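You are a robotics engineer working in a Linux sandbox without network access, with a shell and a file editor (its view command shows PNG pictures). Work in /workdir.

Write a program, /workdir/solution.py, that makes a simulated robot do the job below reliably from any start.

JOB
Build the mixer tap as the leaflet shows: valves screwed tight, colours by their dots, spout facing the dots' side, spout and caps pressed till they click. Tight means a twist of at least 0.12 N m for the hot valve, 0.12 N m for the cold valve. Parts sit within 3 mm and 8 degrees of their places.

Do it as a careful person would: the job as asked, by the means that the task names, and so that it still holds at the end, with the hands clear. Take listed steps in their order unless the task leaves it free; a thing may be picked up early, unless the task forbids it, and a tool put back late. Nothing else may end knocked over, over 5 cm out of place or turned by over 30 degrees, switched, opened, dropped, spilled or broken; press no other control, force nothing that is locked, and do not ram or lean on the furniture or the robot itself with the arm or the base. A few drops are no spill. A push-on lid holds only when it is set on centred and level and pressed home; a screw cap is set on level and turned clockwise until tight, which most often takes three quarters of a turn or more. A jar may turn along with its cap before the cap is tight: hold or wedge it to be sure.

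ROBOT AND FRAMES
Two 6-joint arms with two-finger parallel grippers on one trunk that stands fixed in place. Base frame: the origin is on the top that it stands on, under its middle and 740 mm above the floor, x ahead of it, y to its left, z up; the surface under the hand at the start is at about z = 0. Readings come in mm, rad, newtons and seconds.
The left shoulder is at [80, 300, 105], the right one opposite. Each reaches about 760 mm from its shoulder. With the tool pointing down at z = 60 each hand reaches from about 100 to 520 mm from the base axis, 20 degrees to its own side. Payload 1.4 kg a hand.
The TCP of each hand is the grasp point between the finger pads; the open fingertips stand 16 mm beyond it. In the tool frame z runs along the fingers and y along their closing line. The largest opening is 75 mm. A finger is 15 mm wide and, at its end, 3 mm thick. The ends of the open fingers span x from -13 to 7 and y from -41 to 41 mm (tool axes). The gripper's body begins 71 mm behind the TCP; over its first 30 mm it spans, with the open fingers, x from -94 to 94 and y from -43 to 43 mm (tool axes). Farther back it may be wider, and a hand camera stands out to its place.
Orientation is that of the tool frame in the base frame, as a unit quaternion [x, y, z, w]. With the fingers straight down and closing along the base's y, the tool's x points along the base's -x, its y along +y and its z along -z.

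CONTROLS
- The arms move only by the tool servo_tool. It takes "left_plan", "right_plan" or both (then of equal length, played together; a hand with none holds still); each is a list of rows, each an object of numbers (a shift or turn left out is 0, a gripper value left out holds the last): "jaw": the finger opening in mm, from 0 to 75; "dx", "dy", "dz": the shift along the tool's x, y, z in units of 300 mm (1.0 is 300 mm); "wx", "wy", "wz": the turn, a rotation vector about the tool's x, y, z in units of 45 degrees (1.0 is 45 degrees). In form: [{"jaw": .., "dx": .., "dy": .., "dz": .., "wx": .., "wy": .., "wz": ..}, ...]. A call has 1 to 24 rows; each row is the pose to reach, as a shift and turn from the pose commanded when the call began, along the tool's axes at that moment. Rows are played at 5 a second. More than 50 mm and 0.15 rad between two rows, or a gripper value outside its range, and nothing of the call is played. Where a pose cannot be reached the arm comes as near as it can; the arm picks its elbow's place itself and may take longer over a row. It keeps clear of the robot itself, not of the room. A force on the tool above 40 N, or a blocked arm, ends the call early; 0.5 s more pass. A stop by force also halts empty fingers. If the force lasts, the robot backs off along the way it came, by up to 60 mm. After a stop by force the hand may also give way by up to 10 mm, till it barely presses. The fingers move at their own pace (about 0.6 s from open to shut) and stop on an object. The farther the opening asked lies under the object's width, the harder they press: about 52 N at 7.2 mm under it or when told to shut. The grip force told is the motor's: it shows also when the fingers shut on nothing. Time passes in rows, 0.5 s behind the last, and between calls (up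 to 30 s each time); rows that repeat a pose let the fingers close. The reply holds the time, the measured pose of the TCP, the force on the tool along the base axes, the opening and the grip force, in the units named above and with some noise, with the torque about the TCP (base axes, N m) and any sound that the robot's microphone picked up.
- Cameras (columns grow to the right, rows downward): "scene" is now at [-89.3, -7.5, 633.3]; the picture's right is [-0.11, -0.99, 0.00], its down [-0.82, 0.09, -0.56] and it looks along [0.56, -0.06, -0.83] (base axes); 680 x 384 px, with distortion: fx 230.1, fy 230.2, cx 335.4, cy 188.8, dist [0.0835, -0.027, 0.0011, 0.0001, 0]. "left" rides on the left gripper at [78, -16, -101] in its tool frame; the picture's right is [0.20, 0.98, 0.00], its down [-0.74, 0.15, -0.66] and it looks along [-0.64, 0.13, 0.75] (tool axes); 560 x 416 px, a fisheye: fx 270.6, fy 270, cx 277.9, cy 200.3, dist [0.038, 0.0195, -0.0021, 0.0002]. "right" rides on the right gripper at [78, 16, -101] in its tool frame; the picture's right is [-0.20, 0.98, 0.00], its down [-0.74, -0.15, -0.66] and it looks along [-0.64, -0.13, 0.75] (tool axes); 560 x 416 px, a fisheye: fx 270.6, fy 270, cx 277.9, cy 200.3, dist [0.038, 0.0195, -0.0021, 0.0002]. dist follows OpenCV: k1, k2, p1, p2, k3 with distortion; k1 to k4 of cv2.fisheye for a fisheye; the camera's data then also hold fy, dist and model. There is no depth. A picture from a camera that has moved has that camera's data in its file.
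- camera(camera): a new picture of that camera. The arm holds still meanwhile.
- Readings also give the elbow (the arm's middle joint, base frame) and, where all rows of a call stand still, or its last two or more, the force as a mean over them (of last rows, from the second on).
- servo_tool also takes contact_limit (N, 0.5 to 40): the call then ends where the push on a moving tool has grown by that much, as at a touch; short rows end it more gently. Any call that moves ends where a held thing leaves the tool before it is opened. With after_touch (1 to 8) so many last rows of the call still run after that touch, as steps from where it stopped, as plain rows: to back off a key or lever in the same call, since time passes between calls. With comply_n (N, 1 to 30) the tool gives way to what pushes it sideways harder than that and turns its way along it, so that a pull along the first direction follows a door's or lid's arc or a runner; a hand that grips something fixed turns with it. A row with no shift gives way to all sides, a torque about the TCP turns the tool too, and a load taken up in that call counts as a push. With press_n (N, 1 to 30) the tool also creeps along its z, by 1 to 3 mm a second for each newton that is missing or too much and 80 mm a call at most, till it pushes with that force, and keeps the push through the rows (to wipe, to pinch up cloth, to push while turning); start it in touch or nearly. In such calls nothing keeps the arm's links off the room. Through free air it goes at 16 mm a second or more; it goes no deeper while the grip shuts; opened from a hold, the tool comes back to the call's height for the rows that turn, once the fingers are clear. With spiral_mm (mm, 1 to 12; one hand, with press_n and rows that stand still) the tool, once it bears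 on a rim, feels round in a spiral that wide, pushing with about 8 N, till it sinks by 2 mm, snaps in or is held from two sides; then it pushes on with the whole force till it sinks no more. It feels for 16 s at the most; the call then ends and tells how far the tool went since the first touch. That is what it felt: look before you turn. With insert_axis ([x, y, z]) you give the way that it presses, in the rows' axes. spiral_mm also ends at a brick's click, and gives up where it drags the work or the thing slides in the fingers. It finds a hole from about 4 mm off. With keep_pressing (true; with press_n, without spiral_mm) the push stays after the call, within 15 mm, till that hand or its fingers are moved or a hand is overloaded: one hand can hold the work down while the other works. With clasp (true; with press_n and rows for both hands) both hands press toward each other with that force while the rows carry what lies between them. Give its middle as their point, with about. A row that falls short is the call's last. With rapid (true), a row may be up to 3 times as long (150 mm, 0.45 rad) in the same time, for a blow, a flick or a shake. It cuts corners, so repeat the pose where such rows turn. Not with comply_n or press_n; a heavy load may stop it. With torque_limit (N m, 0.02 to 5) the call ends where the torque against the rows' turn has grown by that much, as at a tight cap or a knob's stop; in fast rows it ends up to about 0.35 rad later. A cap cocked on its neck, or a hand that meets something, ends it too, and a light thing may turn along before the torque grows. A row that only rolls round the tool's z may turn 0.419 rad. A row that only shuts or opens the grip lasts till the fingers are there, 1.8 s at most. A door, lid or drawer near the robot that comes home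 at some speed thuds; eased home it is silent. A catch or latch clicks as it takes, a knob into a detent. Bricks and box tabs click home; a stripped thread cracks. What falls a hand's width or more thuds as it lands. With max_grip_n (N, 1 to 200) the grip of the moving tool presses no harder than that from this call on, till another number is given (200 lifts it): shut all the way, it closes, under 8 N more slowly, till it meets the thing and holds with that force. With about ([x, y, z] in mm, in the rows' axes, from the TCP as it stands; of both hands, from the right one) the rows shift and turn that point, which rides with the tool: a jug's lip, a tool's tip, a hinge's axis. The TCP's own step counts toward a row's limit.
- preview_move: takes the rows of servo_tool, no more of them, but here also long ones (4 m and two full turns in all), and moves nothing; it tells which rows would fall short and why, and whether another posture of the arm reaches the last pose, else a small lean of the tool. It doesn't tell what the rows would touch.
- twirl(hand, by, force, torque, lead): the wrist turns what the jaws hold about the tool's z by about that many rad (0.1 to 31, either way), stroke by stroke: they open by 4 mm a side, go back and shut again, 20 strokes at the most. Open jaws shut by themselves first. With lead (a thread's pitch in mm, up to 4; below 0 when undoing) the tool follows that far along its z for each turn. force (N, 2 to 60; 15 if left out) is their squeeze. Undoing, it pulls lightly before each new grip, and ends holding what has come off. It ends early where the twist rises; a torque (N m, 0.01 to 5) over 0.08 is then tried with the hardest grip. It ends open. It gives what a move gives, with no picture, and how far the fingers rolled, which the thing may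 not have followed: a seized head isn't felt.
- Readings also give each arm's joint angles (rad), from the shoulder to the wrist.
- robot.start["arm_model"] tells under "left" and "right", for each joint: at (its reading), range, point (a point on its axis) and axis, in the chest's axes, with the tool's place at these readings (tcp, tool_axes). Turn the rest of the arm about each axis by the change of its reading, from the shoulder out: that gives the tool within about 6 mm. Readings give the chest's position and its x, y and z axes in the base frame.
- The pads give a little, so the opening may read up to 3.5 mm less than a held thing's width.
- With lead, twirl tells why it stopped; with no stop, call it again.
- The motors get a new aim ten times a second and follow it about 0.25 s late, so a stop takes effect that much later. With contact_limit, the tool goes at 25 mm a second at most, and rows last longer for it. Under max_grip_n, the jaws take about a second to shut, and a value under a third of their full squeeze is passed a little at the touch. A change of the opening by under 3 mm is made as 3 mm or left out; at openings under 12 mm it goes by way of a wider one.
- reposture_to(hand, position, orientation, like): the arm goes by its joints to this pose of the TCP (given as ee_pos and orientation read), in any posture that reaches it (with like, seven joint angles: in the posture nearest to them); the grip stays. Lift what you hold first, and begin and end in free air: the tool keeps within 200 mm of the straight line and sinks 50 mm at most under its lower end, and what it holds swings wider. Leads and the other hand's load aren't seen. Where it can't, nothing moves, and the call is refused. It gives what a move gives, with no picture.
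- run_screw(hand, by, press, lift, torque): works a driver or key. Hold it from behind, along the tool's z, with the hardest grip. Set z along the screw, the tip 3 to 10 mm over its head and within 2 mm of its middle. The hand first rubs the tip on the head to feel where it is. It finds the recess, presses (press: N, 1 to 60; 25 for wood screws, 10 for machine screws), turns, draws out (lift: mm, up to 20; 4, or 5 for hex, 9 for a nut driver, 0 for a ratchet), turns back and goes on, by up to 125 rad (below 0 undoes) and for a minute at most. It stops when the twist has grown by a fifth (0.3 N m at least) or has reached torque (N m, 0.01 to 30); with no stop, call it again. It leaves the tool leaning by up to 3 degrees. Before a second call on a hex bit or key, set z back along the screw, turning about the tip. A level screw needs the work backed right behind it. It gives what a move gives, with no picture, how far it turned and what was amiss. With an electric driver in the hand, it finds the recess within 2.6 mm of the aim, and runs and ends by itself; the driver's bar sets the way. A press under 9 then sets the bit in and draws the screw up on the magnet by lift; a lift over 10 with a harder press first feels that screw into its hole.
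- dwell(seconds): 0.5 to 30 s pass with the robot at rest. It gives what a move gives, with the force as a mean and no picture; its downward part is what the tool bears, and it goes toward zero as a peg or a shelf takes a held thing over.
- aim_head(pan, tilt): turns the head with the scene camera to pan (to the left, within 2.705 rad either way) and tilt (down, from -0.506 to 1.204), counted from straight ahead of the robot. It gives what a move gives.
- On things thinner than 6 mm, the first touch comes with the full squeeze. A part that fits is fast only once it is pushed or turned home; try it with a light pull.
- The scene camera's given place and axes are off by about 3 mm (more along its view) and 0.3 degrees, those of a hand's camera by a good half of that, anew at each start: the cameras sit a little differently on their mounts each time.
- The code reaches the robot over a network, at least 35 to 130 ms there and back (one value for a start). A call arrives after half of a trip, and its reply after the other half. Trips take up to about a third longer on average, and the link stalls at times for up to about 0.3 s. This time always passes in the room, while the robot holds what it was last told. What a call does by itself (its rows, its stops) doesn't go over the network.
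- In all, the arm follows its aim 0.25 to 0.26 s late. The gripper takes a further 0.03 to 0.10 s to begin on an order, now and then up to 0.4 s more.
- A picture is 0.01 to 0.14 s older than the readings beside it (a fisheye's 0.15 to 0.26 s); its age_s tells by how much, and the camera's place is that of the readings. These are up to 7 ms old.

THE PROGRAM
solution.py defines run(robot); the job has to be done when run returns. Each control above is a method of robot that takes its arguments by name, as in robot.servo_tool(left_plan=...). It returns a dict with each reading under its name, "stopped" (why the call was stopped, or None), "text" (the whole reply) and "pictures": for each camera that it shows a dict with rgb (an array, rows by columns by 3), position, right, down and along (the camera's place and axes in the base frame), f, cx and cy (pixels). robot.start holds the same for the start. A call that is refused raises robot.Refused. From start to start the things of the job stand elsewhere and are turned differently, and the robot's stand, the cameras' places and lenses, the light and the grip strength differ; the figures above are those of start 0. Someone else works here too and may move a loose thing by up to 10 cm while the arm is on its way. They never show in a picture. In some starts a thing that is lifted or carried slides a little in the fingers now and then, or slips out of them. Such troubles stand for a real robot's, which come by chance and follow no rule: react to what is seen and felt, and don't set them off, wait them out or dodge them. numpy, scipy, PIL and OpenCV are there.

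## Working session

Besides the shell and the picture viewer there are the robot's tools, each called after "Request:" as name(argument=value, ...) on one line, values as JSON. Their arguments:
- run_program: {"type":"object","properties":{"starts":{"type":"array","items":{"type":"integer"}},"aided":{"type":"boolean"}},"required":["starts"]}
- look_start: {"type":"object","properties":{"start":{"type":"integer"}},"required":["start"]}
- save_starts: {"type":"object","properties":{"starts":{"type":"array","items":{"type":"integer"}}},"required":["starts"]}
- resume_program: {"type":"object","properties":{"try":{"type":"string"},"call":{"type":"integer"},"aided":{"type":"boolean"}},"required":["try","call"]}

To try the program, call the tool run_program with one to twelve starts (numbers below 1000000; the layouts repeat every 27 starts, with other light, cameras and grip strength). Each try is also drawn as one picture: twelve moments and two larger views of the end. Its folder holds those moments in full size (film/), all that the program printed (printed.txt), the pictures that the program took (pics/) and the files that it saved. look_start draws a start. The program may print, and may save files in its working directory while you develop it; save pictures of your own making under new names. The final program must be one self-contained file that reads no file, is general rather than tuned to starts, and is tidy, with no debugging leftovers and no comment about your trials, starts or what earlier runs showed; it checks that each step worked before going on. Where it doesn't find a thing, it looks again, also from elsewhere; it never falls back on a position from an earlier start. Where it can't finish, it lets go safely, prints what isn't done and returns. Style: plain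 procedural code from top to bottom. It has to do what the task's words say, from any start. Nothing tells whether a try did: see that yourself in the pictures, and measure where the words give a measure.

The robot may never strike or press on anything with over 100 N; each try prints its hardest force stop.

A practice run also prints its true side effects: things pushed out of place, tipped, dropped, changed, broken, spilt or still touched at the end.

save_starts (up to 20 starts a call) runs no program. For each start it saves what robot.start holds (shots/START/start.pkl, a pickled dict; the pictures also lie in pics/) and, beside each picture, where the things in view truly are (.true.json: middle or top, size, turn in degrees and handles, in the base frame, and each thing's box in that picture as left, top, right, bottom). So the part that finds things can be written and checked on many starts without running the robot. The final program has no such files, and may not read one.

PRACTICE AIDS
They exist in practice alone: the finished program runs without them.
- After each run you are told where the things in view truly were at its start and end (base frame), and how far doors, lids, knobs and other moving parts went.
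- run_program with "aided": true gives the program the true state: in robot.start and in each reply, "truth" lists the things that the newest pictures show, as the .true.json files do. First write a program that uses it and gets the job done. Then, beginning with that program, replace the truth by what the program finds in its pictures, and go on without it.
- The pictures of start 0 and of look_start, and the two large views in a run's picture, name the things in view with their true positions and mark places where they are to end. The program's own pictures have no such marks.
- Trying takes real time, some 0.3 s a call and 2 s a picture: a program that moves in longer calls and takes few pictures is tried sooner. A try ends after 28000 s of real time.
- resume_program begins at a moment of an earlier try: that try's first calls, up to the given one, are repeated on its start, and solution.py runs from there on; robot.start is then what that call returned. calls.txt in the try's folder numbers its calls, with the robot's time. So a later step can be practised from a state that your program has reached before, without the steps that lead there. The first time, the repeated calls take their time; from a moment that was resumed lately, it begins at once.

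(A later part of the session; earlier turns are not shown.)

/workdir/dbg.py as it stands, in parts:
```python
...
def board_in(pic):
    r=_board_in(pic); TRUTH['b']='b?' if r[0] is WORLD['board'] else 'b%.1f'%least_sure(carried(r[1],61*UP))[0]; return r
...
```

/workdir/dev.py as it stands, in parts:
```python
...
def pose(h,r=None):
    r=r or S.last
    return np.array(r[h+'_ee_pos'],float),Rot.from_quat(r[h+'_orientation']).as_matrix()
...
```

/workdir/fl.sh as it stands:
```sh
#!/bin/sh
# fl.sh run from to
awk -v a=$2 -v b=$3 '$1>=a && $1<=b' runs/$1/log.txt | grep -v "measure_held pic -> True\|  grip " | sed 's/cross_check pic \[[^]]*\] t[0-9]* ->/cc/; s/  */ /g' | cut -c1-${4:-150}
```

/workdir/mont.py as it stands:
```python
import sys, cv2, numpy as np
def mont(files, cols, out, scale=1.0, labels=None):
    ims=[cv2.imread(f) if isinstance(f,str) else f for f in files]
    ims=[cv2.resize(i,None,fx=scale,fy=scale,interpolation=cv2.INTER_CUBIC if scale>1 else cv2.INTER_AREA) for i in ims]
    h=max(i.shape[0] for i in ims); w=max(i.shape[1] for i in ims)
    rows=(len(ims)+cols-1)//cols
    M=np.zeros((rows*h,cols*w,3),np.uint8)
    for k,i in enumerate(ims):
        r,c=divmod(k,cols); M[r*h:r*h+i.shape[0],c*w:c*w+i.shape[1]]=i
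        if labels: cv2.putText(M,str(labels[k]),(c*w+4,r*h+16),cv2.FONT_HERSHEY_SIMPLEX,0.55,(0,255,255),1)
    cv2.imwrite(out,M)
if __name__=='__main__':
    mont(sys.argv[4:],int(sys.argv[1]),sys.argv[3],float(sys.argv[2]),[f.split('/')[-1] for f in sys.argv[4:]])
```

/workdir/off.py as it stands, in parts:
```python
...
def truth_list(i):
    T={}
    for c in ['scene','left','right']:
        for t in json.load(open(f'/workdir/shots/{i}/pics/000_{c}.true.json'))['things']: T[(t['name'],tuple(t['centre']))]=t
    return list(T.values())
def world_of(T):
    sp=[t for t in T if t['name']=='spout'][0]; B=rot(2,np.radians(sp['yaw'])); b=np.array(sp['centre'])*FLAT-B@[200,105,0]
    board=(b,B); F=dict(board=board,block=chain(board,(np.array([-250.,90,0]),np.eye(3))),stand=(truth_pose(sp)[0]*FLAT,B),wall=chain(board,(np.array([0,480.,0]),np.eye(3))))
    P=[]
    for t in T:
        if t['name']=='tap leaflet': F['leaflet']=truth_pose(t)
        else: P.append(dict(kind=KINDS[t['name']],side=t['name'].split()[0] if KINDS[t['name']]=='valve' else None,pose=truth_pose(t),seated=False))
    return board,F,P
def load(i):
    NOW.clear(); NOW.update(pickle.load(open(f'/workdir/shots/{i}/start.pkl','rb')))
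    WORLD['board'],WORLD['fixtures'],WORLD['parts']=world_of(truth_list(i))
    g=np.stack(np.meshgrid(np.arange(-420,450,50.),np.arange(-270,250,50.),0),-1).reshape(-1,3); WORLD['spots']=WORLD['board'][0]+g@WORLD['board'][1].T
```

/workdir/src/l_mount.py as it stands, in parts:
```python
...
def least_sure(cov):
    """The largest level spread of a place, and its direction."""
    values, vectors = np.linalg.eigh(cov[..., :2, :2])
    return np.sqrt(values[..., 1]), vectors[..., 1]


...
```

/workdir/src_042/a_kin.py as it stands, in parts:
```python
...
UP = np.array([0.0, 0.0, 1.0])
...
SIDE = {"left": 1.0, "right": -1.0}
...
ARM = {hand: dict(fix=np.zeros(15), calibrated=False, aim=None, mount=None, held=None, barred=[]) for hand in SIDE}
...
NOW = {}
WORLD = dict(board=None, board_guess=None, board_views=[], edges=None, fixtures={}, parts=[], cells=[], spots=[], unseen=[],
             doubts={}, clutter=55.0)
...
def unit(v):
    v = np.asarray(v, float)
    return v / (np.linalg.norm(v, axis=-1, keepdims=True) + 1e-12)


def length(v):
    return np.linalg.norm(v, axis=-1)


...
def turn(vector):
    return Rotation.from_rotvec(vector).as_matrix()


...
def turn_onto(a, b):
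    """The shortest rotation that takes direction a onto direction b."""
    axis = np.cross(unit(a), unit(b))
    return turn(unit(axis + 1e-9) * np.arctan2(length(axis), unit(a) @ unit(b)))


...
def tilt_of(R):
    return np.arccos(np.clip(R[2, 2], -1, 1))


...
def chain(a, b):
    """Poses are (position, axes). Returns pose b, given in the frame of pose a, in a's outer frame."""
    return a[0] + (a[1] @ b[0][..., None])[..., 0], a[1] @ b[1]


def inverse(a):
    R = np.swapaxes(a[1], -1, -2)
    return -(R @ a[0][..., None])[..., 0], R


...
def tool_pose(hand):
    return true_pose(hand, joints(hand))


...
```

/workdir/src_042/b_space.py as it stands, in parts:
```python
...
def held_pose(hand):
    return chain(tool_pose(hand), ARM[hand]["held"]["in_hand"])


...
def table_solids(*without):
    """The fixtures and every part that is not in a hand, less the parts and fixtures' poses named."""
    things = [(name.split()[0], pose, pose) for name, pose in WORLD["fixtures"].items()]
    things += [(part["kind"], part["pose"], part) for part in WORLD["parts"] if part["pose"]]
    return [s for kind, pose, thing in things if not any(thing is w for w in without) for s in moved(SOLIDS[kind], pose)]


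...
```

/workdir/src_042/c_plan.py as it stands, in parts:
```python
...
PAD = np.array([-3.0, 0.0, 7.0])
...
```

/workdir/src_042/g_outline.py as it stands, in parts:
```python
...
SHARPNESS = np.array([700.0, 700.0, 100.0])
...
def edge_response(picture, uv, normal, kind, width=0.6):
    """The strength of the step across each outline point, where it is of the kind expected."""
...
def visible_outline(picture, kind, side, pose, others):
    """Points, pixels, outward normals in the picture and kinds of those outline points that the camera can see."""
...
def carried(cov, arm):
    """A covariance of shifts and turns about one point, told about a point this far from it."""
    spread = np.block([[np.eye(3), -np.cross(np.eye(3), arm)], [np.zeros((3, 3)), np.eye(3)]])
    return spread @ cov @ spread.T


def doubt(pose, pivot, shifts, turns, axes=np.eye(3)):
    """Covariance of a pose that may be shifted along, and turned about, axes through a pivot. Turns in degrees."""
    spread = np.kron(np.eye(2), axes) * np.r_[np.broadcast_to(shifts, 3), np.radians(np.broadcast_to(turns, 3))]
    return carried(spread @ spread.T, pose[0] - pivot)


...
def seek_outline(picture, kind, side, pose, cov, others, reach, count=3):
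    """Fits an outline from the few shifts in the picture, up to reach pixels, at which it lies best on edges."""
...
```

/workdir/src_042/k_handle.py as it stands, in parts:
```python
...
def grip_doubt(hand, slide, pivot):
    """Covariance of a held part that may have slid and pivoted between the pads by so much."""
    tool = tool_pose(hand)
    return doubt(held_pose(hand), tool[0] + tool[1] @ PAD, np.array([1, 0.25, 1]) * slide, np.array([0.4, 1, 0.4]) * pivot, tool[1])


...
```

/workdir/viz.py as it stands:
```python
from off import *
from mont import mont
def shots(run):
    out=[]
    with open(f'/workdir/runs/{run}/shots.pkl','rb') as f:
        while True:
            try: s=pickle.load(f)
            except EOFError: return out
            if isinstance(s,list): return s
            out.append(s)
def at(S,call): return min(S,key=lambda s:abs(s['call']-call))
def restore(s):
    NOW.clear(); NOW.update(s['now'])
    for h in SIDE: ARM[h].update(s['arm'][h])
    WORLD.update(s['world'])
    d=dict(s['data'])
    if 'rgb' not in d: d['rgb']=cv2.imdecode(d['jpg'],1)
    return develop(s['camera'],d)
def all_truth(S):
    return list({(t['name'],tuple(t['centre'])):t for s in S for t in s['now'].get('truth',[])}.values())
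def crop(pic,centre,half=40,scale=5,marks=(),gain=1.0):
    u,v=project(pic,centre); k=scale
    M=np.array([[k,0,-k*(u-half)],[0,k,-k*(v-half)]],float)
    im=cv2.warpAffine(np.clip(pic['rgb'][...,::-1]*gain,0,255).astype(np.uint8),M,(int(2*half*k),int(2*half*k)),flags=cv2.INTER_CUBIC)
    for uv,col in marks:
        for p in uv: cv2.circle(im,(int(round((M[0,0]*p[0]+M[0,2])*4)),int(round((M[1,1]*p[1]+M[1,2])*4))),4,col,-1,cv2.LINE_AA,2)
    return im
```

View /workdir/v/a.png

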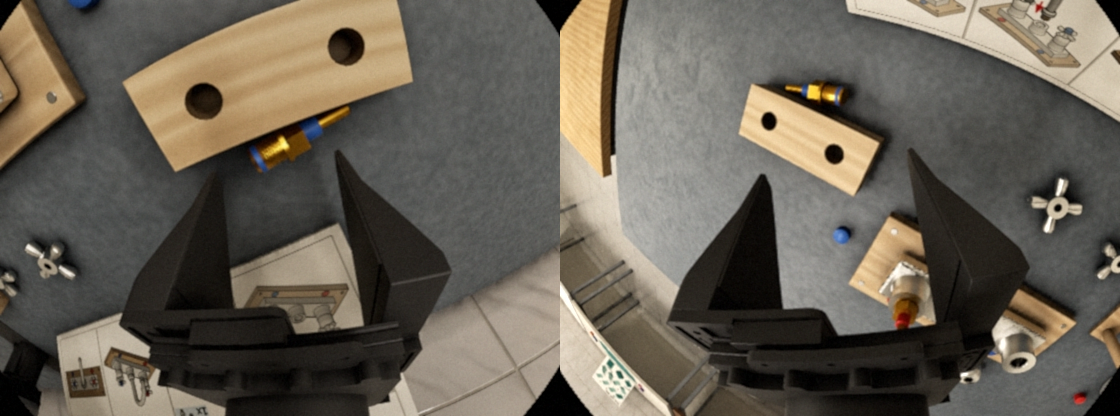

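```bash
cd /workdir; ./fl.sh 043_start1 238 325 175 | grep -v nudge_up | cut -c1-175; echo; ./fl.sh 043_start6 800 830 150 | awk 'NR%2==0'
```

```text
 240 measure_held -> True shift [-1.6 -0.9 2.6] turn [ 0.3 -0.1 -0.3]
 240 pick_up -> True 
 240 put_in_place left cold False
 240 feed left [75. -0. 47.] t0
 245 observe own -> sd 1.7 b1.8 foot [75.3 -3.7 67.3] t1.9 y29.7 [ 78.3 -4.1 103. ] y-148 t0
 247 watch -> True eye [164. 60. 196.]
 248 observe oth -> sd 0.6 b0.3 foot [75.3 -3.9 67.2] t2.2 y29.7 [ 78.3 -4.1 103. ] y-148 t0
 252 observe own -> sd 0.7 b2.3 foot [76.2 -0. 68.4] t0.2 y30.1 [ 78.3 -1.3 105. ] y-148 t2
 253 observe oth -> sd 0.5 b0.3 foot [75.8 -0.1 68.4] t0.1 y30.1 [ 78.3 -1.3 105. ] y-148 t2
 257 lower left [209.2 71.3 90.2] t109 -> True at [209.2 70.8 90.7] F [0.4 0.2 0.1] w 24.0
 260 lower left [209.3 71. 75.2] t109 3 -> False at [208.1 69.7 88.2] F [0.8 6.1 8.8] w 24.0
 263 observe own -> sd 1.6 b0.8 foot [73.7 -0.7 59.6] t0.6 y30.0 [77.6 -2. 95. ] y-148 t4
 264 observe oth -> sd 0.8 b0.3 foot [72.8 -1.5 59.5] t0.4 y29.9 [77.6 -2. 95. ] y-148 t4
 267 observe own -> sd 0.9 b1.5 foot [71.7 -1.7 67.3] t0.4 y30.3 [ 76.9 -2.7 102. ] y-148 t4
 268 observe oth -> sd 0.5 b0.3 foot [71.2 -2. 67.4] t0.4 y30.3 [ 76.9 -2.7 102. ] y-148 t4
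 270 observe own -> sd 0.7 b? foot [75. 0.4 67.9] t0.2 y30.1 [ 79.7 0.2 103. ] y-148 t4
 271 observe oth -> sd 0.5 b0.3 foot [74.6 0.2 68. ] t0.3 y30.1 [ 79.7 0.2 103. ] y-148 t4
 276 lower left [208.3 69.4 88.5] t110 -> True at [208.1 69.7 89. ] F [-3.2 0.4 0.6] w 24.0
 279 lower left [208.4 69.2 73.5] t110 3 -> False at [206.2 65.1 87.7] F [1.8 4.6 7.8] w 24.0
 282 observe own -> sd 1.6 b0.8 foot [75.3 0.3 59.1] t1.1 y30.1 [83.2 0.9 94. ] y-146 t17
 283 observe oth -> sd 1.0 b0.3 foot [76.6 0.8 59.3] t1.8 y30.1 [83.2 0.9 94. ] y-146 t17
 286 observe own -> sd 2.1 b1.6 foot [70.3 -2.7 65.2] t8.4 y30.6 [ 81.1 0.2 100. ] y-146 t19
 287 observe oth -> sd 1.1 b0.3 foot [71.2 -2.5 65.2] t8.5 y30.6 [ 81.1 0.2 100. ] y-146 t19
 288 watch -> True eye [192. 108. 249.]
 289 observe oth -> sd 0.9 b0.5 foot [70.9 -2.7 65.5] t9.7 y29.9 [ 80.4 0.9 101. ] y-146 t19
 294 lower left [209.5 70.4 88.1] t101 -> True at [208.8 70.5 88. ] F [ 1.5 -0.9 -0.8] w 24.0
 300 STOP stopped in row 2 (left hand): the force on the tool passed its limit at 47 N (the readings are from after the stop); the commanded pose is now the measured one 
 300 lower left [209.6 70.2 73.1] t101 3 -> False at [208.6 69.5 77.7] F [-4.8 10. 15.1] w 24.0
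 301 PRESS spiral at [207.8 81.2 84. ] F [ 2.4 -5.2 -1.6] w 23.8 ['the left tool went since the first touch: [-1.4, 10.7, 4.7]', 'stops so far: 1, the hardest at 47 N']
 303 observe own -> sd 1.4 b0.4 foot [69.5 -5.3 55. ] t4.5 y34.5 [71.3 -9.8 92. ] y-139 t17
 304 observe oth -> sd 1.2 b0.4 foot [69.3 -5.2 54.9] t4.4 y34.3 [71.3 -9.8 92. ] y-139 t17
 307 observe own -> sd 1.8 b0.9 foot [ 74.7 -13.2 69.6] t4.0 y34.5 [ 73.4 -16.1 105. ] y-137 t18
 308 observe oth -> sd 0.9 b0.4 foot [ 73.8 -13.9 69.5] t3.0 y34.5 [ 73.4 -16.1 105. ] y-137 t18
 309 watch -> True eye [211. -59. 195.]
 310 observe oth -> None b0.5 foot [ 73.6 -13.7 69.7] t3.1 y34.5 [ 73.4 -16.1 105. ] y-137 t18
 311 watch -> True eye [135. 59. 209.]
 312 observe oth -> sd 0.5 b0.2 foot [ 74.6 -12.7 70. ] t4.3 y34.4 [ 73.4 -16.1 105. ] y-137 t18
 315 observe own -> None b2.2 foot [76.3 0.9 67.5] t0.3 y29.9 [ 76.2 -2. 103. ] y-141 t13
 316 observe oth -> sd 0.5 b0.2 foot [76.7 1.4 67.4] t0.0 y30.7 [ 76.2 -2. 103. ] y-141 t13
 322 lower left [210. 71.5 88.7] t105 -> True at [210.6 71.3 89.2] F [-0.4 -0.5 0.9] w 23.8
 325 lower left [210.3 73.3 73.7] t105 3 -> False at [208.6 68.7 87.8] F [0.9 3.3 6.1] w 23.8

 801 face_front -> None ['[ 1.5 -47.1 126. ] y0 t1']
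 803 push at [360.6 144.3 130.3] F [-0.2 -1.6 5.2] w 18.6 turn [ 1.2 -0.8 0.1]
 805 push at [361.5 146.9 128.7] F [-3.2 -4.7 8.2] w 18.6 turn [ 3.2 -1.6 0.7]
 807 push at [361.4 147. 127.6] F [-4.4 -9. 10.1] w 18.6 turn [ 5.4 -2.6 0.9]
 809 push at [361.5 147. 126. ] F [ -5.7 -12.5 14.7] w 18.6 turn [ 7.9 -3.8 0.9]
 811 push at [361.9 146.5 121.7] F [-4.1 -9.2 17.4] w 18.6 turn [10. -4.7 0.9]
 813 push at [361.5 145.8 115.6] F [ -7.9 -15.3 25.2] w 18.6 turn [12.2 -5.2 1.3]
 815 push at [360.1 144.9 112.8] F [ -7.1 -16.3 27.7] w 18.6 turn [14.3 -6. 1.3]
 816 push at [361.9 148.6 126.8] F [ -6.5 -13.4 10.9] w 18.6 turn 
 817 press_home -> None at [361.5 147. 128.8] F [-2.6 -4.6 3.3] w 18.6
 820 press_again spout [363.4 146.7 43. ] t0 1.50
 828 lower right [365.3 139.4 110.4] t120 6 [ 0.2 -0.8 0.5] 8 -> True at [365.4 139.7 110.8] F [-1. -1.1 -0.1] w 43.7
 829 press_home right spout [363.4 146.7 43. ] t0
```

```bash
cd /workdir; cat > q36.py <<'EOF'
from viz import *
for run in sys.argv[1:]:
  for s in shots(run):
    if not s['tag'].endswith('feed'): continue
    hand=[h for h in SIDE if s['arm'][h]['held']]
    if not hand or s['arm'][hand[0]]['held']['kind']!='valve': continue
    hand=hand[0]; pic=restore(s); part=ARM[hand]['held']; board=WORLD['board']
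    seen,blur=board_in(pic); over=chain(seen,inverse(board)); pose=chain(over,held_pose(hand)); blur=carried(blur,pose[0]-seen[0])
    tool=chain(over,tool_pose(hand)); pad=tool[0]+tool[1]@PAD
    T=[t for t in NOW['truth'] if t['name']==part['side']+' valve']
    way=pose[0]-pic['eye']; blur=blur+doubt(pose,pose[0],length(way)/SHARPNESS,0.3,turn_onto(UP,way)); out=[]
    for a in (0,-8,8,-16,16):
        R=turn(np.radians(a)*tool[1][:,1]); p=chain((pad-R@pad,R),pose)
        f=seek_outline(pic,'valve',part['side'],p,grip_doubt(hand,2,3)+blur,table_solids(),10)
        out.append('%.0f/%.2f t%.0f'%(f['merit'],f['share'],np.degrees(tilt_of(f['pose'][1]))))
    print(run[4:],s['call'],'own' if s['camera']==hand else 'oth %.1f'%abs(unit(way)@tool[1][:,1]),'true',T and T[0]['tilt'],'est %.0f'%np.degrees(tilt_of(pose[1])),' | '.join(out))
EOF
export OMP_NUM_THREADS=1; python3 q36.py 043_start1 | cut -c1-130 > o1.txt & python3 q36.py 043_start8 | cut -c1-130 > o2.txt; wait; cat o1.txt o2.txt
```

```text
start1 132 own true 1 est 1 47/0.77 t3 | 31/0.64 t5 | 34/0.67 t8 | 15/0.49 t12 | 24/0.58 t16
start1 133 own true 1 est 1 39/0.75 t2 | 20/0.55 t5 | 32/0.69 t6 | 3/0.41 t12 | 21/0.59 t14
start1 136 oth 0.8 true 1 est 3 19/0.86 t2 | 19/0.88 t4 | 1/0.41 t6 | 9/0.72 t10 | -11/0.12 t18
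start1 151 own true 1 est 1 8/0.53 t3 | -12/0.20 t7 | 3/0.42 t6 | -4/0.31 t17 | -6/0.22 t16
start1 152 oth 0.7 true 1 est 3 4/0.95 t4 | -0/0.36 t5 | 3/0.55 t11 | 2/0.62 t13 | -7/0.17 t19
start1 244 own true 0 est 1 35/0.68 t1 | 23/0.57 t8 | 37/0.69 t5 | 12/0.47 t14 | 11/0.48 t13
start1 245 own true 0 est 1 35/0.68 t1 | 26/0.59 t8 | 35/0.68 t5 | 11/0.46 t14 | 8/0.45 t14
start1 248 oth 0.1 true 0 est 1 3/0.39 t1 | 6/0.44 t4 | 11/0.48 t8 | 3/0.43 t13 | 7/0.45 t14
start1 252 own true 2 est 2 14/0.76 t2 | 10/0.64 t11 | 11/0.73 t4 | 4/0.48 t17 | -5/0.23 t14
start1 253 oth 0.1 true 2 est 1 8/0.44 t1 | -0/0.37 t6 | 13/0.51 t6 | -0/0.38 t15 | 9/0.46 t13
start1 263 own true 4 est 2 -2/0.30 t1 | 4/0.56 t8 | 1/0.42 t6 | -6/0.26 t17 | 2/0.45 t14
start1 264 oth 0.1 true 4 est 1 8/0.47 t1 | -1/0.37 t7 | 9/0.47 t8 | -2/0.36 t14 | 9/0.48 t12
start1 267 own true 4 est 1 4/0.52 t1 | 5/0.56 t8 | -6/0.28 t8 | -1/0.40 t17 | -10/0.14 t16
start1 268 oth 0.1 true 4 est 1 8/0.47 t1 | -7/0.31 t8 | 7/0.46 t8 | -1/0.36 t15 | 1/0.38 t15
start1 270 own true 4 est 1 13/0.66 t1 | 12/0.64 t9 | 12/0.65 t7 | 5/0.46 t16 | 9/0.60 t14
start1 271 oth 0.1 true 4 est 1 7/0.45 t1 | 3/0.41 t8 | 11/0.50 t8 | 1/0.39 t15 | 9/0.50 t12
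start1 282 own true 17 est 1 -4/0.29 t2 | 2/0.41 t8 | -6/0.23 t7 | -4/0.28 t16 | -8/0.19 t16
start1 283 oth 0.1 true 17 est 0 -6/0.32 t2 | -13/0.21 t8 | 4/0.43 t11 | -8/0.28 t17 | 11/0.52 t18
start1 286 own true 19 est 2 -5/0.28 t3 | -1/0.34 t6 | 8/0.54 t11 | -6/0.26 t15 | 14/0.61 t19
start1 287 oth 0.0 true 19 est 8 4/0.41 t7 | 2/0.39 t0 | 13/0.51 t17 | 1/0.38 t9 | 9/0.47 t21
start1 289 oth 0.1 true 19 est 8 3/0.42 t11 | -8/0.26 t1 | 11/0.52 t17 | -5/0.29 t8 | 17/0.59 t24
start1 303 own true 17 est 5 8/0.58 t6 | 9/0.63 t12 | -1/0.37 t5 | 9/0.60 t19 | -7/0.22 t13
start1 304 oth 0.1 true 17 est 5 9/0.55 t5 | 12/0.56 t13 | 8/0.52 t5 | 11/0.56 t19 | 2/0.39 t12
start1 307 own true 18 est 4 18/0.67 t7 | 13/0.72 t14 | 7/0.52 t2 | 14/0.59 t21 | -2/0.34 t11
start1 308 oth 0.1 true 18 est 5 14/0.56 t3 | 7/0.46 t11 | 13/0.54 t2 | 7/0.49 t20 | 4/0.41 t10
start1 310 oth 0.6 true 18 est 4 5/0.48 t6 | 14/0.64 t14 | -4/0.27 t3 | 12/0.61 t19 | -7/0.21 t11
start1 312 oth 0.1 true 18 est 4 13/0.51 t5 | 13/0.53 t8 | 7/0.45 t2 | 9/0.49 t16 | -15/0.20 t11
start1 315 own true 13 est 1 3/0.62 t2 | 3/0.84 t8 | 0/0.41 t7 | 3/0.82 t17 | -0/0.36 t16
start1 316 oth 0.1 true 13 est 1 11/0.49 t3 | 18/0.59 t6 | 4/0.42 t3 | 4/0.42 t15 | -6/0.27 t15
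start1 328 own true 0 est 3 5/0.68 t3 | 3/0.56 t9 | 4/0.68 t7 | 3/0.60 t17 | 2/0.51 t15
start1 329 oth 0.2 true 0 est 3 10/0.55 t2 | 8/0.51 t7 | 7/0.50 t8 | 8/0.50 t14 | -2/0.32 t18
start8 144 own true 1 est 1 14/0.50 t1 | 3/0.38 t7 | 2/0.38 t6 | -6/0.30 t19 | 2/0.40 t15
start8 145 own true 1 est 1 15/0.51 t1 | 3/0.38 t7 | 2/0.38 t6 | -5/0.31 t19 | 0/0.38 t15
start8 157 own true 6 est 0 15/0.51 t3 | 15/0.51 t7 | -0/0.36 t5 | -0/0.36 t14 | 1/0.38 t15
start8 160 own true 6 est 3 14/0.50 t4 | 2/0.38 t9 | 4/0.41 t3 | -8/0.27 t18 | -1/0.35 t13
start8 175 own true 0 est 0 10/0.48 t2 | 8/0.46 t5 | 6/0.45 t6 | -3/0.31 t16 | 8/0.49 t13
start8 234 own true 2 est 0 4/0.39 t1 | 15/0.54 t8 | 6/0.41 t7 | 9/0.49 t14 | 3/0.40 t14
start8 235 own true 2 est 0 8/0.44 t0 | 10/0.48 t7 | 9/0.44 t7 | 12/0.52 t14 | 6/0.42 t14
start8 238 oth 0.9 true 2 est 1 7/0.53 t2 | -1/0.40 t4 | 0/0.36 t9 | -15/0.08 t14 | 8/0.68 t13
start8 240 oth 0.9 true 2 est 1 4/0.47 t2 | 4/0.50 t4 | 5/0.51 t6 | -13/0.08 t15 | 7/0.64 t13
start8 251 own true 2 est 1 5/0.40 t1 | 14/0.50 t7 | 9/0.43 t8 | 14/0.55 t14 | 1/0.37 t15
start8 252 oth 0.9 true 2 est 1 5/0.52 t1 | -3/0.32 t6 | 7/0.56 t6 | -10/0.14 t15 | 2/0.48 t14
start8 255 own true 2 est 1 11/0.46 t1 | 14/0.51 t6 | 5/0.41 t8 | 12/0.50 t11 | -4/0.32 t16
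start8 256 oth 0.9 true 2 est 1 8/0.56 t2 | 3/0.45 t7 | 6/0.52 t6 | -6/0.27 t14 | -5/0.27 t14
start8 268 own true 2 est 1 12/0.47 t1 | 11/0.47 t6 | 7/0.42 t9 | 11/0.49 t12 | 2/0.37 t15
start8 269 oth 0.9 true 2 est 0 8/0.58 t2 | -2/0.37 t4 | 5/0.50 t7 | -8/0.19 t14 | 6/0.60 t12
start8 272 own true 3 est 1 9/0.44 t0 | 15/0.52 t6 | 11/0.46 t8 | 12/0.51 t12 | -3/0.32 t17
start8 273 oth 0.9 true 3 est 0 11/0.60 t1 | 0/0.39 t7 | 7/0.54 t5 | -7/0.24 t15 | 9/0.65 t12
start8 287 own true 0 est 1 7/0.46 t1 | 8/0.49 t8 | 11/0.51 t7 | 6/0.46 t16 | 12/0.50 t15
start8 288 oth 0.8 true 0 est 1 4/0.79 t1 | 5/0.95 t9 | 4/0.59 t7 | 3/0.61 t17 | 3/0.57 t14
```

```bash
cd /workdir; cat > q37.py <<'EOF'
from viz import *
ims=[]
for a in sys.argv[1:]:
  run,calls=a.split(':'); S=shots(run)
  for c in calls.split(','):
    s=at(S,int(c)); hand=[h for h in SIDE if s['arm'][h]['held']][0]; pic=restore(s); part=ARM[hand]['held']; board=WORLD['board']
    seen,blur=board_in(pic); over=chain(seen,inverse(board)); pose=chain(over,held_pose(hand)); blur=carried(blur,pose[0]-seen[0])
    way=pose[0]-pic['eye']; blur=blur+doubt(pose,pose[0],length(way)/SHARPNESS,0.3,turn_onto(UP,way))
    f=seek_outline(pic,part['kind'],part['side'],pose,grip_doubt(hand,2,3)+blur,table_solids(),10)
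    P,uv,n,k=visible_outline(pic,part['kind'],part['side'],f['pose'],table_solids()); r=np.max([edge_response(pic,uv+d*n,n,k) for d in(-.7,0,.7)],0)
    half=270*48/length(way)
    im=crop(pic,pose[0]+25*UP,half,190/half,[(uv[r>.1],(0,255,0)),(uv[r<=.1],(255,0,255))]); cv2.putText(im,'%s %d'%(run[4:],s['call']),(5,20),0,.6,(0,255,255),2); ims.append(im[:379,:379])
n=min(4,len(ims))
while len(ims)%n: ims.append(ims[0]*0)
cv2.imwrite('v/a.png',np.vstack([np.hstack(ims[k:k+n]) for k in range(0,len(ims),n)]))
EOF
python3 q37.py 043_start1:245,248,264,283 043_start8:145,235,252,273
```

```text
(no output)
```

View /workdir/v/a.png

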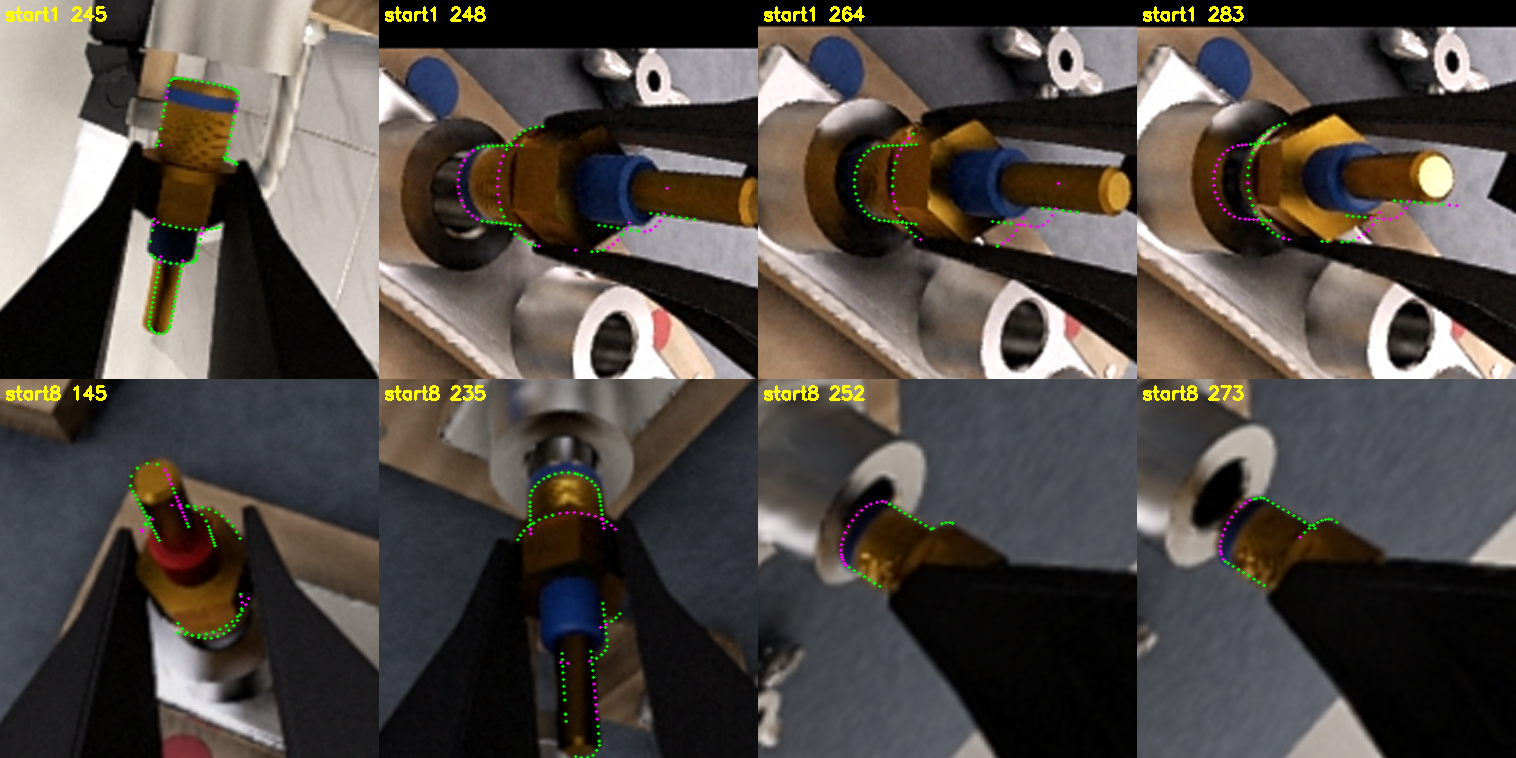

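```bash
cd /workdir; cat src/e_picture.py | sed -n 1,150p; cat > q38.py <<'EOF'
from viz import *
ims=[]
for a in sys.argv[1:]:
  run,calls=a.split(':'); S=shots(run)
  for c in calls.split(','):
    s=at(S,int(c)); hand=[h for h in SIDE if s['arm'][h]['held']][0]; pic=restore(s); pose=held_pose(hand)
    way=pose[0]-pic['eye']; half=270*26/length(way)
    im=crop(pic,pose[0]+18*pose[1][:,2],half,250/half,gain=1.3); ims.append(im[:499,:499])
cv2.imwrite('v/a.png',np.hstack(ims))
EOF
python3 q38.py 043_start1:245,132 043_start8:235
```

```text
# ------------------------------------------------------------------ pictures

MIDDLE = np.array([330.0, 0.0, 0.0])


def project(picture, P):
    """Pixels of points given in the base frame."""
    x, y, z = np.moveaxis((P - picture["eye"]) @ picture["axes"], -1, 0)
    k = picture["dist"]
    if picture["model"] == "fisheye":
        r = np.hypot(x, y) + 1e-9
        angle = np.arctan2(r, z)
        a2 = np.minimum(angle, 1.5) ** 2
        scale = angle * (1 + a2 * (k[0] + a2 * (k[1] + a2 * (k[2] + a2 * k[3])))) / r
        u, v = x * scale, y * scale
    else:
        x, y = x / np.maximum(z, 1), y / np.maximum(z, 1)
        r2 = np.minimum(x * x + y * y, 3.5)
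        scale = 1 + r2 * (k[0] + r2 * (k[1] + r2 * k[4]))
        u = x * scale + 2 * k[2] * x * y + k[3] * (r2 + 2 * x * x)
        v = y * scale + k[2] * (r2 + 2 * y * y) + 2 * k[3] * x * y
    return np.stack([picture["cx"] + picture["f"] * u, picture["cy"] + picture["fy"] * v], -1)


def sample(image, uv, how=cv2.INTER_LINEAR):
    """The image's values at these pixels; zero outside it."""
    flat = np.clip(uv, -50, 2000).reshape(-1, 2).astype(np.float32)
    values = cv2.remap(image, np.resize(flat, (len(flat) // 1024 + 1, 1024, 2)), None, how)
    return values.reshape((-1,) + image.shape[2:])[:len(flat)].reshape(uv.shape[:-1] + image.shape[2:])


def usable(picture, uv):
    return sample(picture["open"], uv, cv2.INTER_NEAREST) > 0


def hidden(eye, P, solids, start=2.5):
    """Which points have a solid between them and the eye."""
    span = length(eye - P)
    rays, hit = unit(eye - P), np.zeros(len(P), bool)
    for shape in solids:
        size = length(shape[1] + shape[3] * FLAT)
        t = ((shape[0] - P) * rays).sum(-1)
        k = np.nonzero(~hit & (length(P + t[:, None] * rays - shape[0]) < size) & (t > -size))[0]
        t = np.maximum(t[k] - size, start)
        for _ in range(14):
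            if not len(k):
                break
            gap = solid_distance(shape, P[k] + t[:, None] * rays[k])
            hit[k[(gap < 0.05) & (t < span[k])]] = True
            going = (gap >= 0.05) & (gap < 3 * size)
            k, t = k[going], (t + 1.1 * gap + 0.3)[going]
    return hit


def cover_up(picture, balls):
    """Takes the hull of these balls out of the picture's usable area."""
    spokes = unit(np.array([(x, y, z) for x in (-1, 0, 1) for y in (-1, 0, 1) for z in (-1, 0, 1)]))
    P = (balls[:, None, :3] + balls[:, None, 3:] * spokes).reshape(-1, 3)
    P = P[unit(P - picture["eye"]) @ picture["axes"][:, 2] > 0.2]
    if len(P) > 2:
        cv2.fillConvexPoly(picture["open"], cv2.convexHull(np.round(project(picture, P)).astype(np.int32)), 0)


def cover_tool(picture, hand, tool, margin, body):
    """Takes a hand's fingers, and so many balls of its body, out of the picture's usable area."""
    balls, count = tool_balls(hand, opening(hand)) + [0, 0, 0, margin], len(FINGER)
    balls[:, :3] = tool[0] + balls[:, :3] @ tool[1].T
    for group in (balls[:count], balls[count:2 * count], balls[2 * count:2 * count + body]):
        cover_up(picture, group)


def place_camera(picture):
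    """Sets a hand camera's place from the newest calibration."""
    if picture["camera"] in SIDE:
        picture["eye"], picture["axes"] = true_camera(picture["camera"], picture["q"])


def ramp(values, low, high):
    return np.clip((values - low) / (high - low), 0, 1)


def stuff_maps(picture, level, warm, red):
    """How much each pixel looks like each material, from 0 to 1. Brightness counts against the table nearby."""
    small, spread = level[::4, ::4], picture["f"] * 12 / max(picture["eye"][2], 150)
    grey = (np.abs(cv2.blur(warm, (5, 5))) < 0.03)[::4, ::4] & (picture["open"][::4, ::4] > 0)
    shade = np.ones_like(small)
    for low, high in ((0.5, 1.8), (0.7, 1.35), (0.8, 1.2)):
        weight = (grey & (small > low * shade) & (small < high * shade)).astype(np.float32)
        shade = (cv2.GaussianBlur(weight * small, (0, 0), spread) + 0.004 * shade) / (cv2.GaussianBlur(weight, (0, 0), spread) + 0.004)
    bright = level / cv2.resize(shade, level.shape[::-1])
    light, dark, plain = ramp(bright, 1.12, 1.35), ramp(bright, 0.5, 0.3), ramp(np.abs(warm), 0.13, 0.08)
    ruddy = ramp(red - 0.55 * warm, 0.02, 0.1) * ramp(red, 0.12, 0.25)
    return dict(table=ramp(np.abs(warm), 0.07, 0.035) * (1 - light) * (1 - dark), metal=np.maximum(light, 0.6 * dark) * plain,
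                dark=dark, paper=ramp(bright, 1.2, 1.5) * plain, wood=ramp(warm, 0.06, 0.11) * ramp(warm, 0.3, 0.22), red=ruddy,
                brass=ramp(warm, 0.12, 0.24) * (1 - ruddy), blue=ramp(warm, -0.04, -0.13))


def table_colour(picture, rgb):
    """The colour of the bare table: the largest cool and evenly tinted share of what lies in its plane."""
    P = np.stack(np.meshgrid(np.arange(-50, 800, 11.0), np.arange(-700, 700, 11.0), 0), -1).reshape(-1, 3)
    P = P[usable(picture, project(picture, P)) & (length(P - (WORLD["board"] or (MIDDLE,))[0]) < 450)]
    P = P[~hidden(picture["eye"], P, table_solids())]
    colours = sample(cv2.blur(rgb, (5, 5)), project(picture, P)) if len(P) > 30 else rgb[picture["open"] > 0]
    colours = colours[colours.sum(1) >= np.percentile(colours.sum(1), 15)] + 1
    tint = (colours[:, 0] - colours[:, 2]) / colours.sum(1)
    cool = np.percentile(tint, 25)
    for _ in range(3):
        bare = np.abs(tint - cool) <= max(0.018, np.abs(tint - cool).min())
        cool = np.median(tint[bare])
    return np.median(colours[bare], 0)


def develop(camera, data):
    """A picture with the robot masked out and the table's colour turned to (1, 1, 1)."""
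    given = np.array(data["position"], float), turn(turn_vector(np.array([data["right"], data["down"], data["along"]]).T))
    picture = dict(data, camera=camera, eye=given[0], axes=given[1])
    rgb = data["rgb"].astype(np.float32)
    picture["open"] = np.zeros(rgb.shape[:2], np.uint8)
    picture["open"][2:-2, 2:-2] = 1
    if camera in SIDE:
        rows, columns = np.indices(rgb.shape[:2])
        picture["open"][np.hypot(columns - data["cx"], rows - data["cy"]) > 292] = 0
        picture["q"] = joints(camera)
        cover_tool(picture, camera, chain(given, inverse(ARM[camera]["mount"])), 1.5, 21)
        place_camera(picture)
    for hand in set(SIDE) - {camera}:
        tool, arm = arm_balls(hand, joints(hand))
        links = np.c_[np.vstack([arm_foot(hand) + 30 * UP, arm]), np.r_[45, ARM_RADII]]
        for i in range(len(links) - 1):
            cover_up(picture, links[i:i + 2])
        cover_tool(picture, hand, tool, 2.5 if ARM[hand]["held"] else 10, 99)
    image = cv2.GaussianBlur(rgb / table_colour(picture, rgb), (0, 0), 0.7)
    total = image.sum(2) + 0.35
    warm, red = (image[..., 0] - image[..., 2]) / total, (image[..., 0] - image[..., 1]) / total
    picture.update(image=image, warm=warm, red=red)
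    picture["stuff"] = stuff_maps(picture, image.mean(2), warm, red)
    return picture


def photograph(camera):
    return develop(camera, call("camera", camera=camera)["pictures"][camera])


def note_mounts(start):
    for hand in SIDE:
        data = start["pictures"][hand]
        axes = turn(turn_vector(np.array([data["right"], data["down"], data["along"]]).T))
        ARM[hand]["mount"] = np.array([77.7, -16.1 * SIDE[hand], -101.0]), read_pose(hand)[1].T @ axes
```

View /workdir/v/a.png

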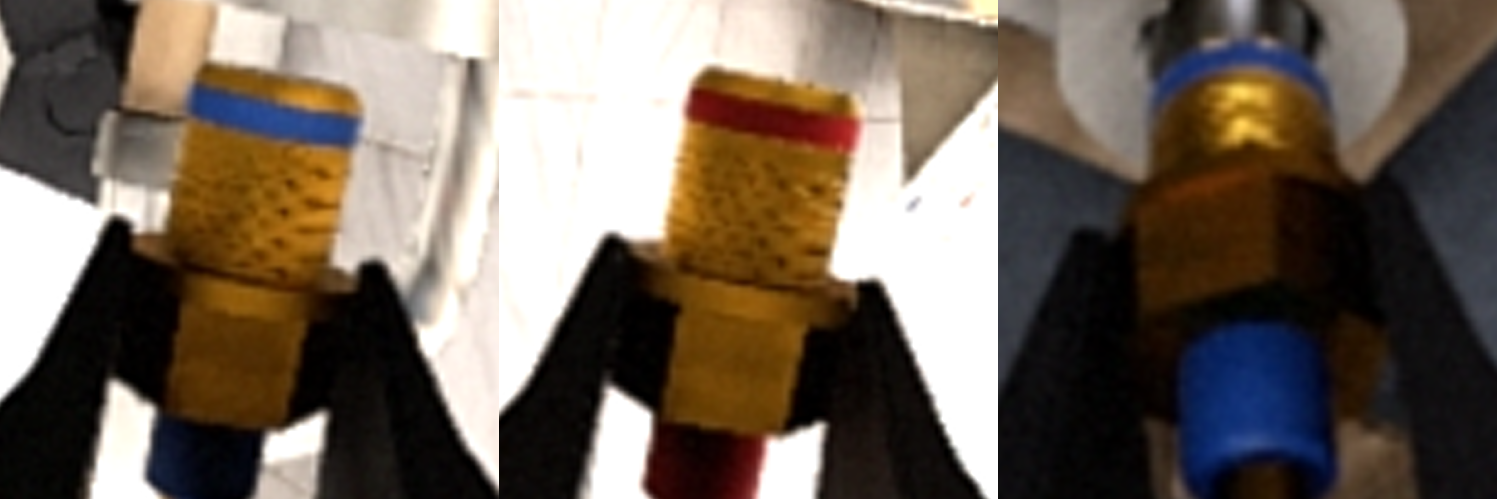

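```bash
cd /workdir; cat > q39.py <<'EOF'
# single-picture fits of held parts against the truth
from viz import *
KINDS={'valve cover':'cover','cross handle':'handle','hot valve':'valve','cold valve':'valve','index cap':'cap','spout':'spout'}
CEN={'valve':[0,0,35],'cover':[0,0,13],'handle':[0,0,8.5],'cap':[0,0,6.25],'spout':[0,-44.5,80.5]}
out=[]
for run in sys.argv[2:]:
  S=shots(run); tb=world_of(truth_list(int(run.split('start')[1])%27))[0]
  for s in S:
    hand=[h for h in SIDE if s['arm'][h]['held']]
    if not s['tag'].endswith('feed') or not hand: continue
    hand=hand[0]; pic=restore(s); part=ARM[hand]['held']; board=WORLD['board']; kind=part['kind']
    T=[t for t in NOW['truth'] if KINDS.get(t['name'])==kind and length(t['centre']-chain(held_pose(hand),(np.array(CEN[kind]),np.eye(3)))[0])<20]
    if not T: continue
    seen,blur=board_in(pic); over=chain(seen,inverse(board)); pose=chain(over,held_pose(hand)); bl=blur=carried(blur,pose[0]-seen[0])
    way=pose[0]-pic['eye']; blur=blur+doubt(pose,pose[0],length(way)/SHARPNESS,0.3,turn_onto(UP,way))
    f=seek_outline(pic,kind,part['side'],pose,grip_doubt(hand,2.5,5)+blur,table_solids(),10)
    c=chain(chain(inverse(seen),f['pose']),(np.array(CEN[kind]),np.eye(3)))[0]; t=chain(inverse(tb),(np.array(T[0]['centre']),np.eye(3)))[0]
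    w=unit(way)@seen[1]; e=c-t; e=e-w*(e@w)
    out.append(dict(run=run,call=s['call'],kind=kind,own=s['camera']==hand,share=f['share'],support=f['support'],e=e,board=seen is not board,b=least_sure(bl)[0],tilt=np.degrees(tilt_of(f['pose'][1])),true=T[0]['tilt']))
pickle.dump(out,open(sys.argv[1],'wb'))
EOF
cat > q40.py <<'EOF'
import pickle,sys,numpy as np
for tag in sys.argv[1:]:
    O=sum([pickle.load(open('%s%d.pkl'%(tag,i),'rb')) for i in (1,2)],[])
    for kind in ('valve','cover','handle','cap','spout'):
        for own in (True,False):
            R=[o for o in O if o['kind']==kind and o['own']==own]; E=[np.linalg.norm(o['e']) for o in R if o['board'] and o['b']<2.5 and o['share']>.36]
            if R: print(tag,kind,'own' if own else 'oth',len(R),'share',np.percentile([o['share'] for o in R],[10,50]).round(2),'supp',np.percentile([o['support'] for o in R],[10,50]).round(),'err',len(E),E and np.percentile(E,[50,90]).round(1),'tilt err',np.percentile([abs(o['tilt']-o['true']) for o in R],[50,90]).round(1))
EOF
cat > ev.sh <<'EOF'
export OMP_NUM_THREADS=1; python3 q39.py ${1}1.pkl 043_start{0,1,4} & python3 q39.py ${1}2.pkl 043_start{6,8,16}; wait; python3 q40.py $1
EOF
time bash ev.sh evA
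```

```text
evA valve own 59 share [0.42 0.53] supp [16. 43.] err 56 [2.2 3.3] tilt err [1.4 3.3]
evA valve oth 32 share [0.42 0.58] supp [10. 26.] err 29 [2.7 4. ] tilt err [ 1.8 12.1]
evA cover own 29 share [0.74 0.8 ] supp [69. 79.] err 29 [1.9 2.7] tilt err [0.5 1. ]
evA handle own 31 share [0.56 0.62] supp [74. 88.] err 31 [0.8 1.8] tilt err [0.8 1.7]
evA handle oth 23 share [0.6  0.68] supp [31. 53.] err 23 [2.6 3.1] tilt err [1.2 2.8]
evA cap own 27 share [0.53 0.88] supp [11. 20.] err 26 [1.5 2.6] tilt err [0.6 1.8]
evA cap oth 21 share [0.   0.93] supp [ 0. 18.] err 14 [2.3 3.5] tilt err [1.2 2.5]
evA spout own 34 share [0.47 0.64] supp [ 53. 107.] err 25 [1.  1.9] tilt err [0.8 2. ]
evA spout oth 33 share [0.53 0.65] supp [61. 91.] err 33 [1.7 3.5] tilt err [1. 2.]
real	0m29.527s
user	0m52.242s
sys	0m0.318s
```

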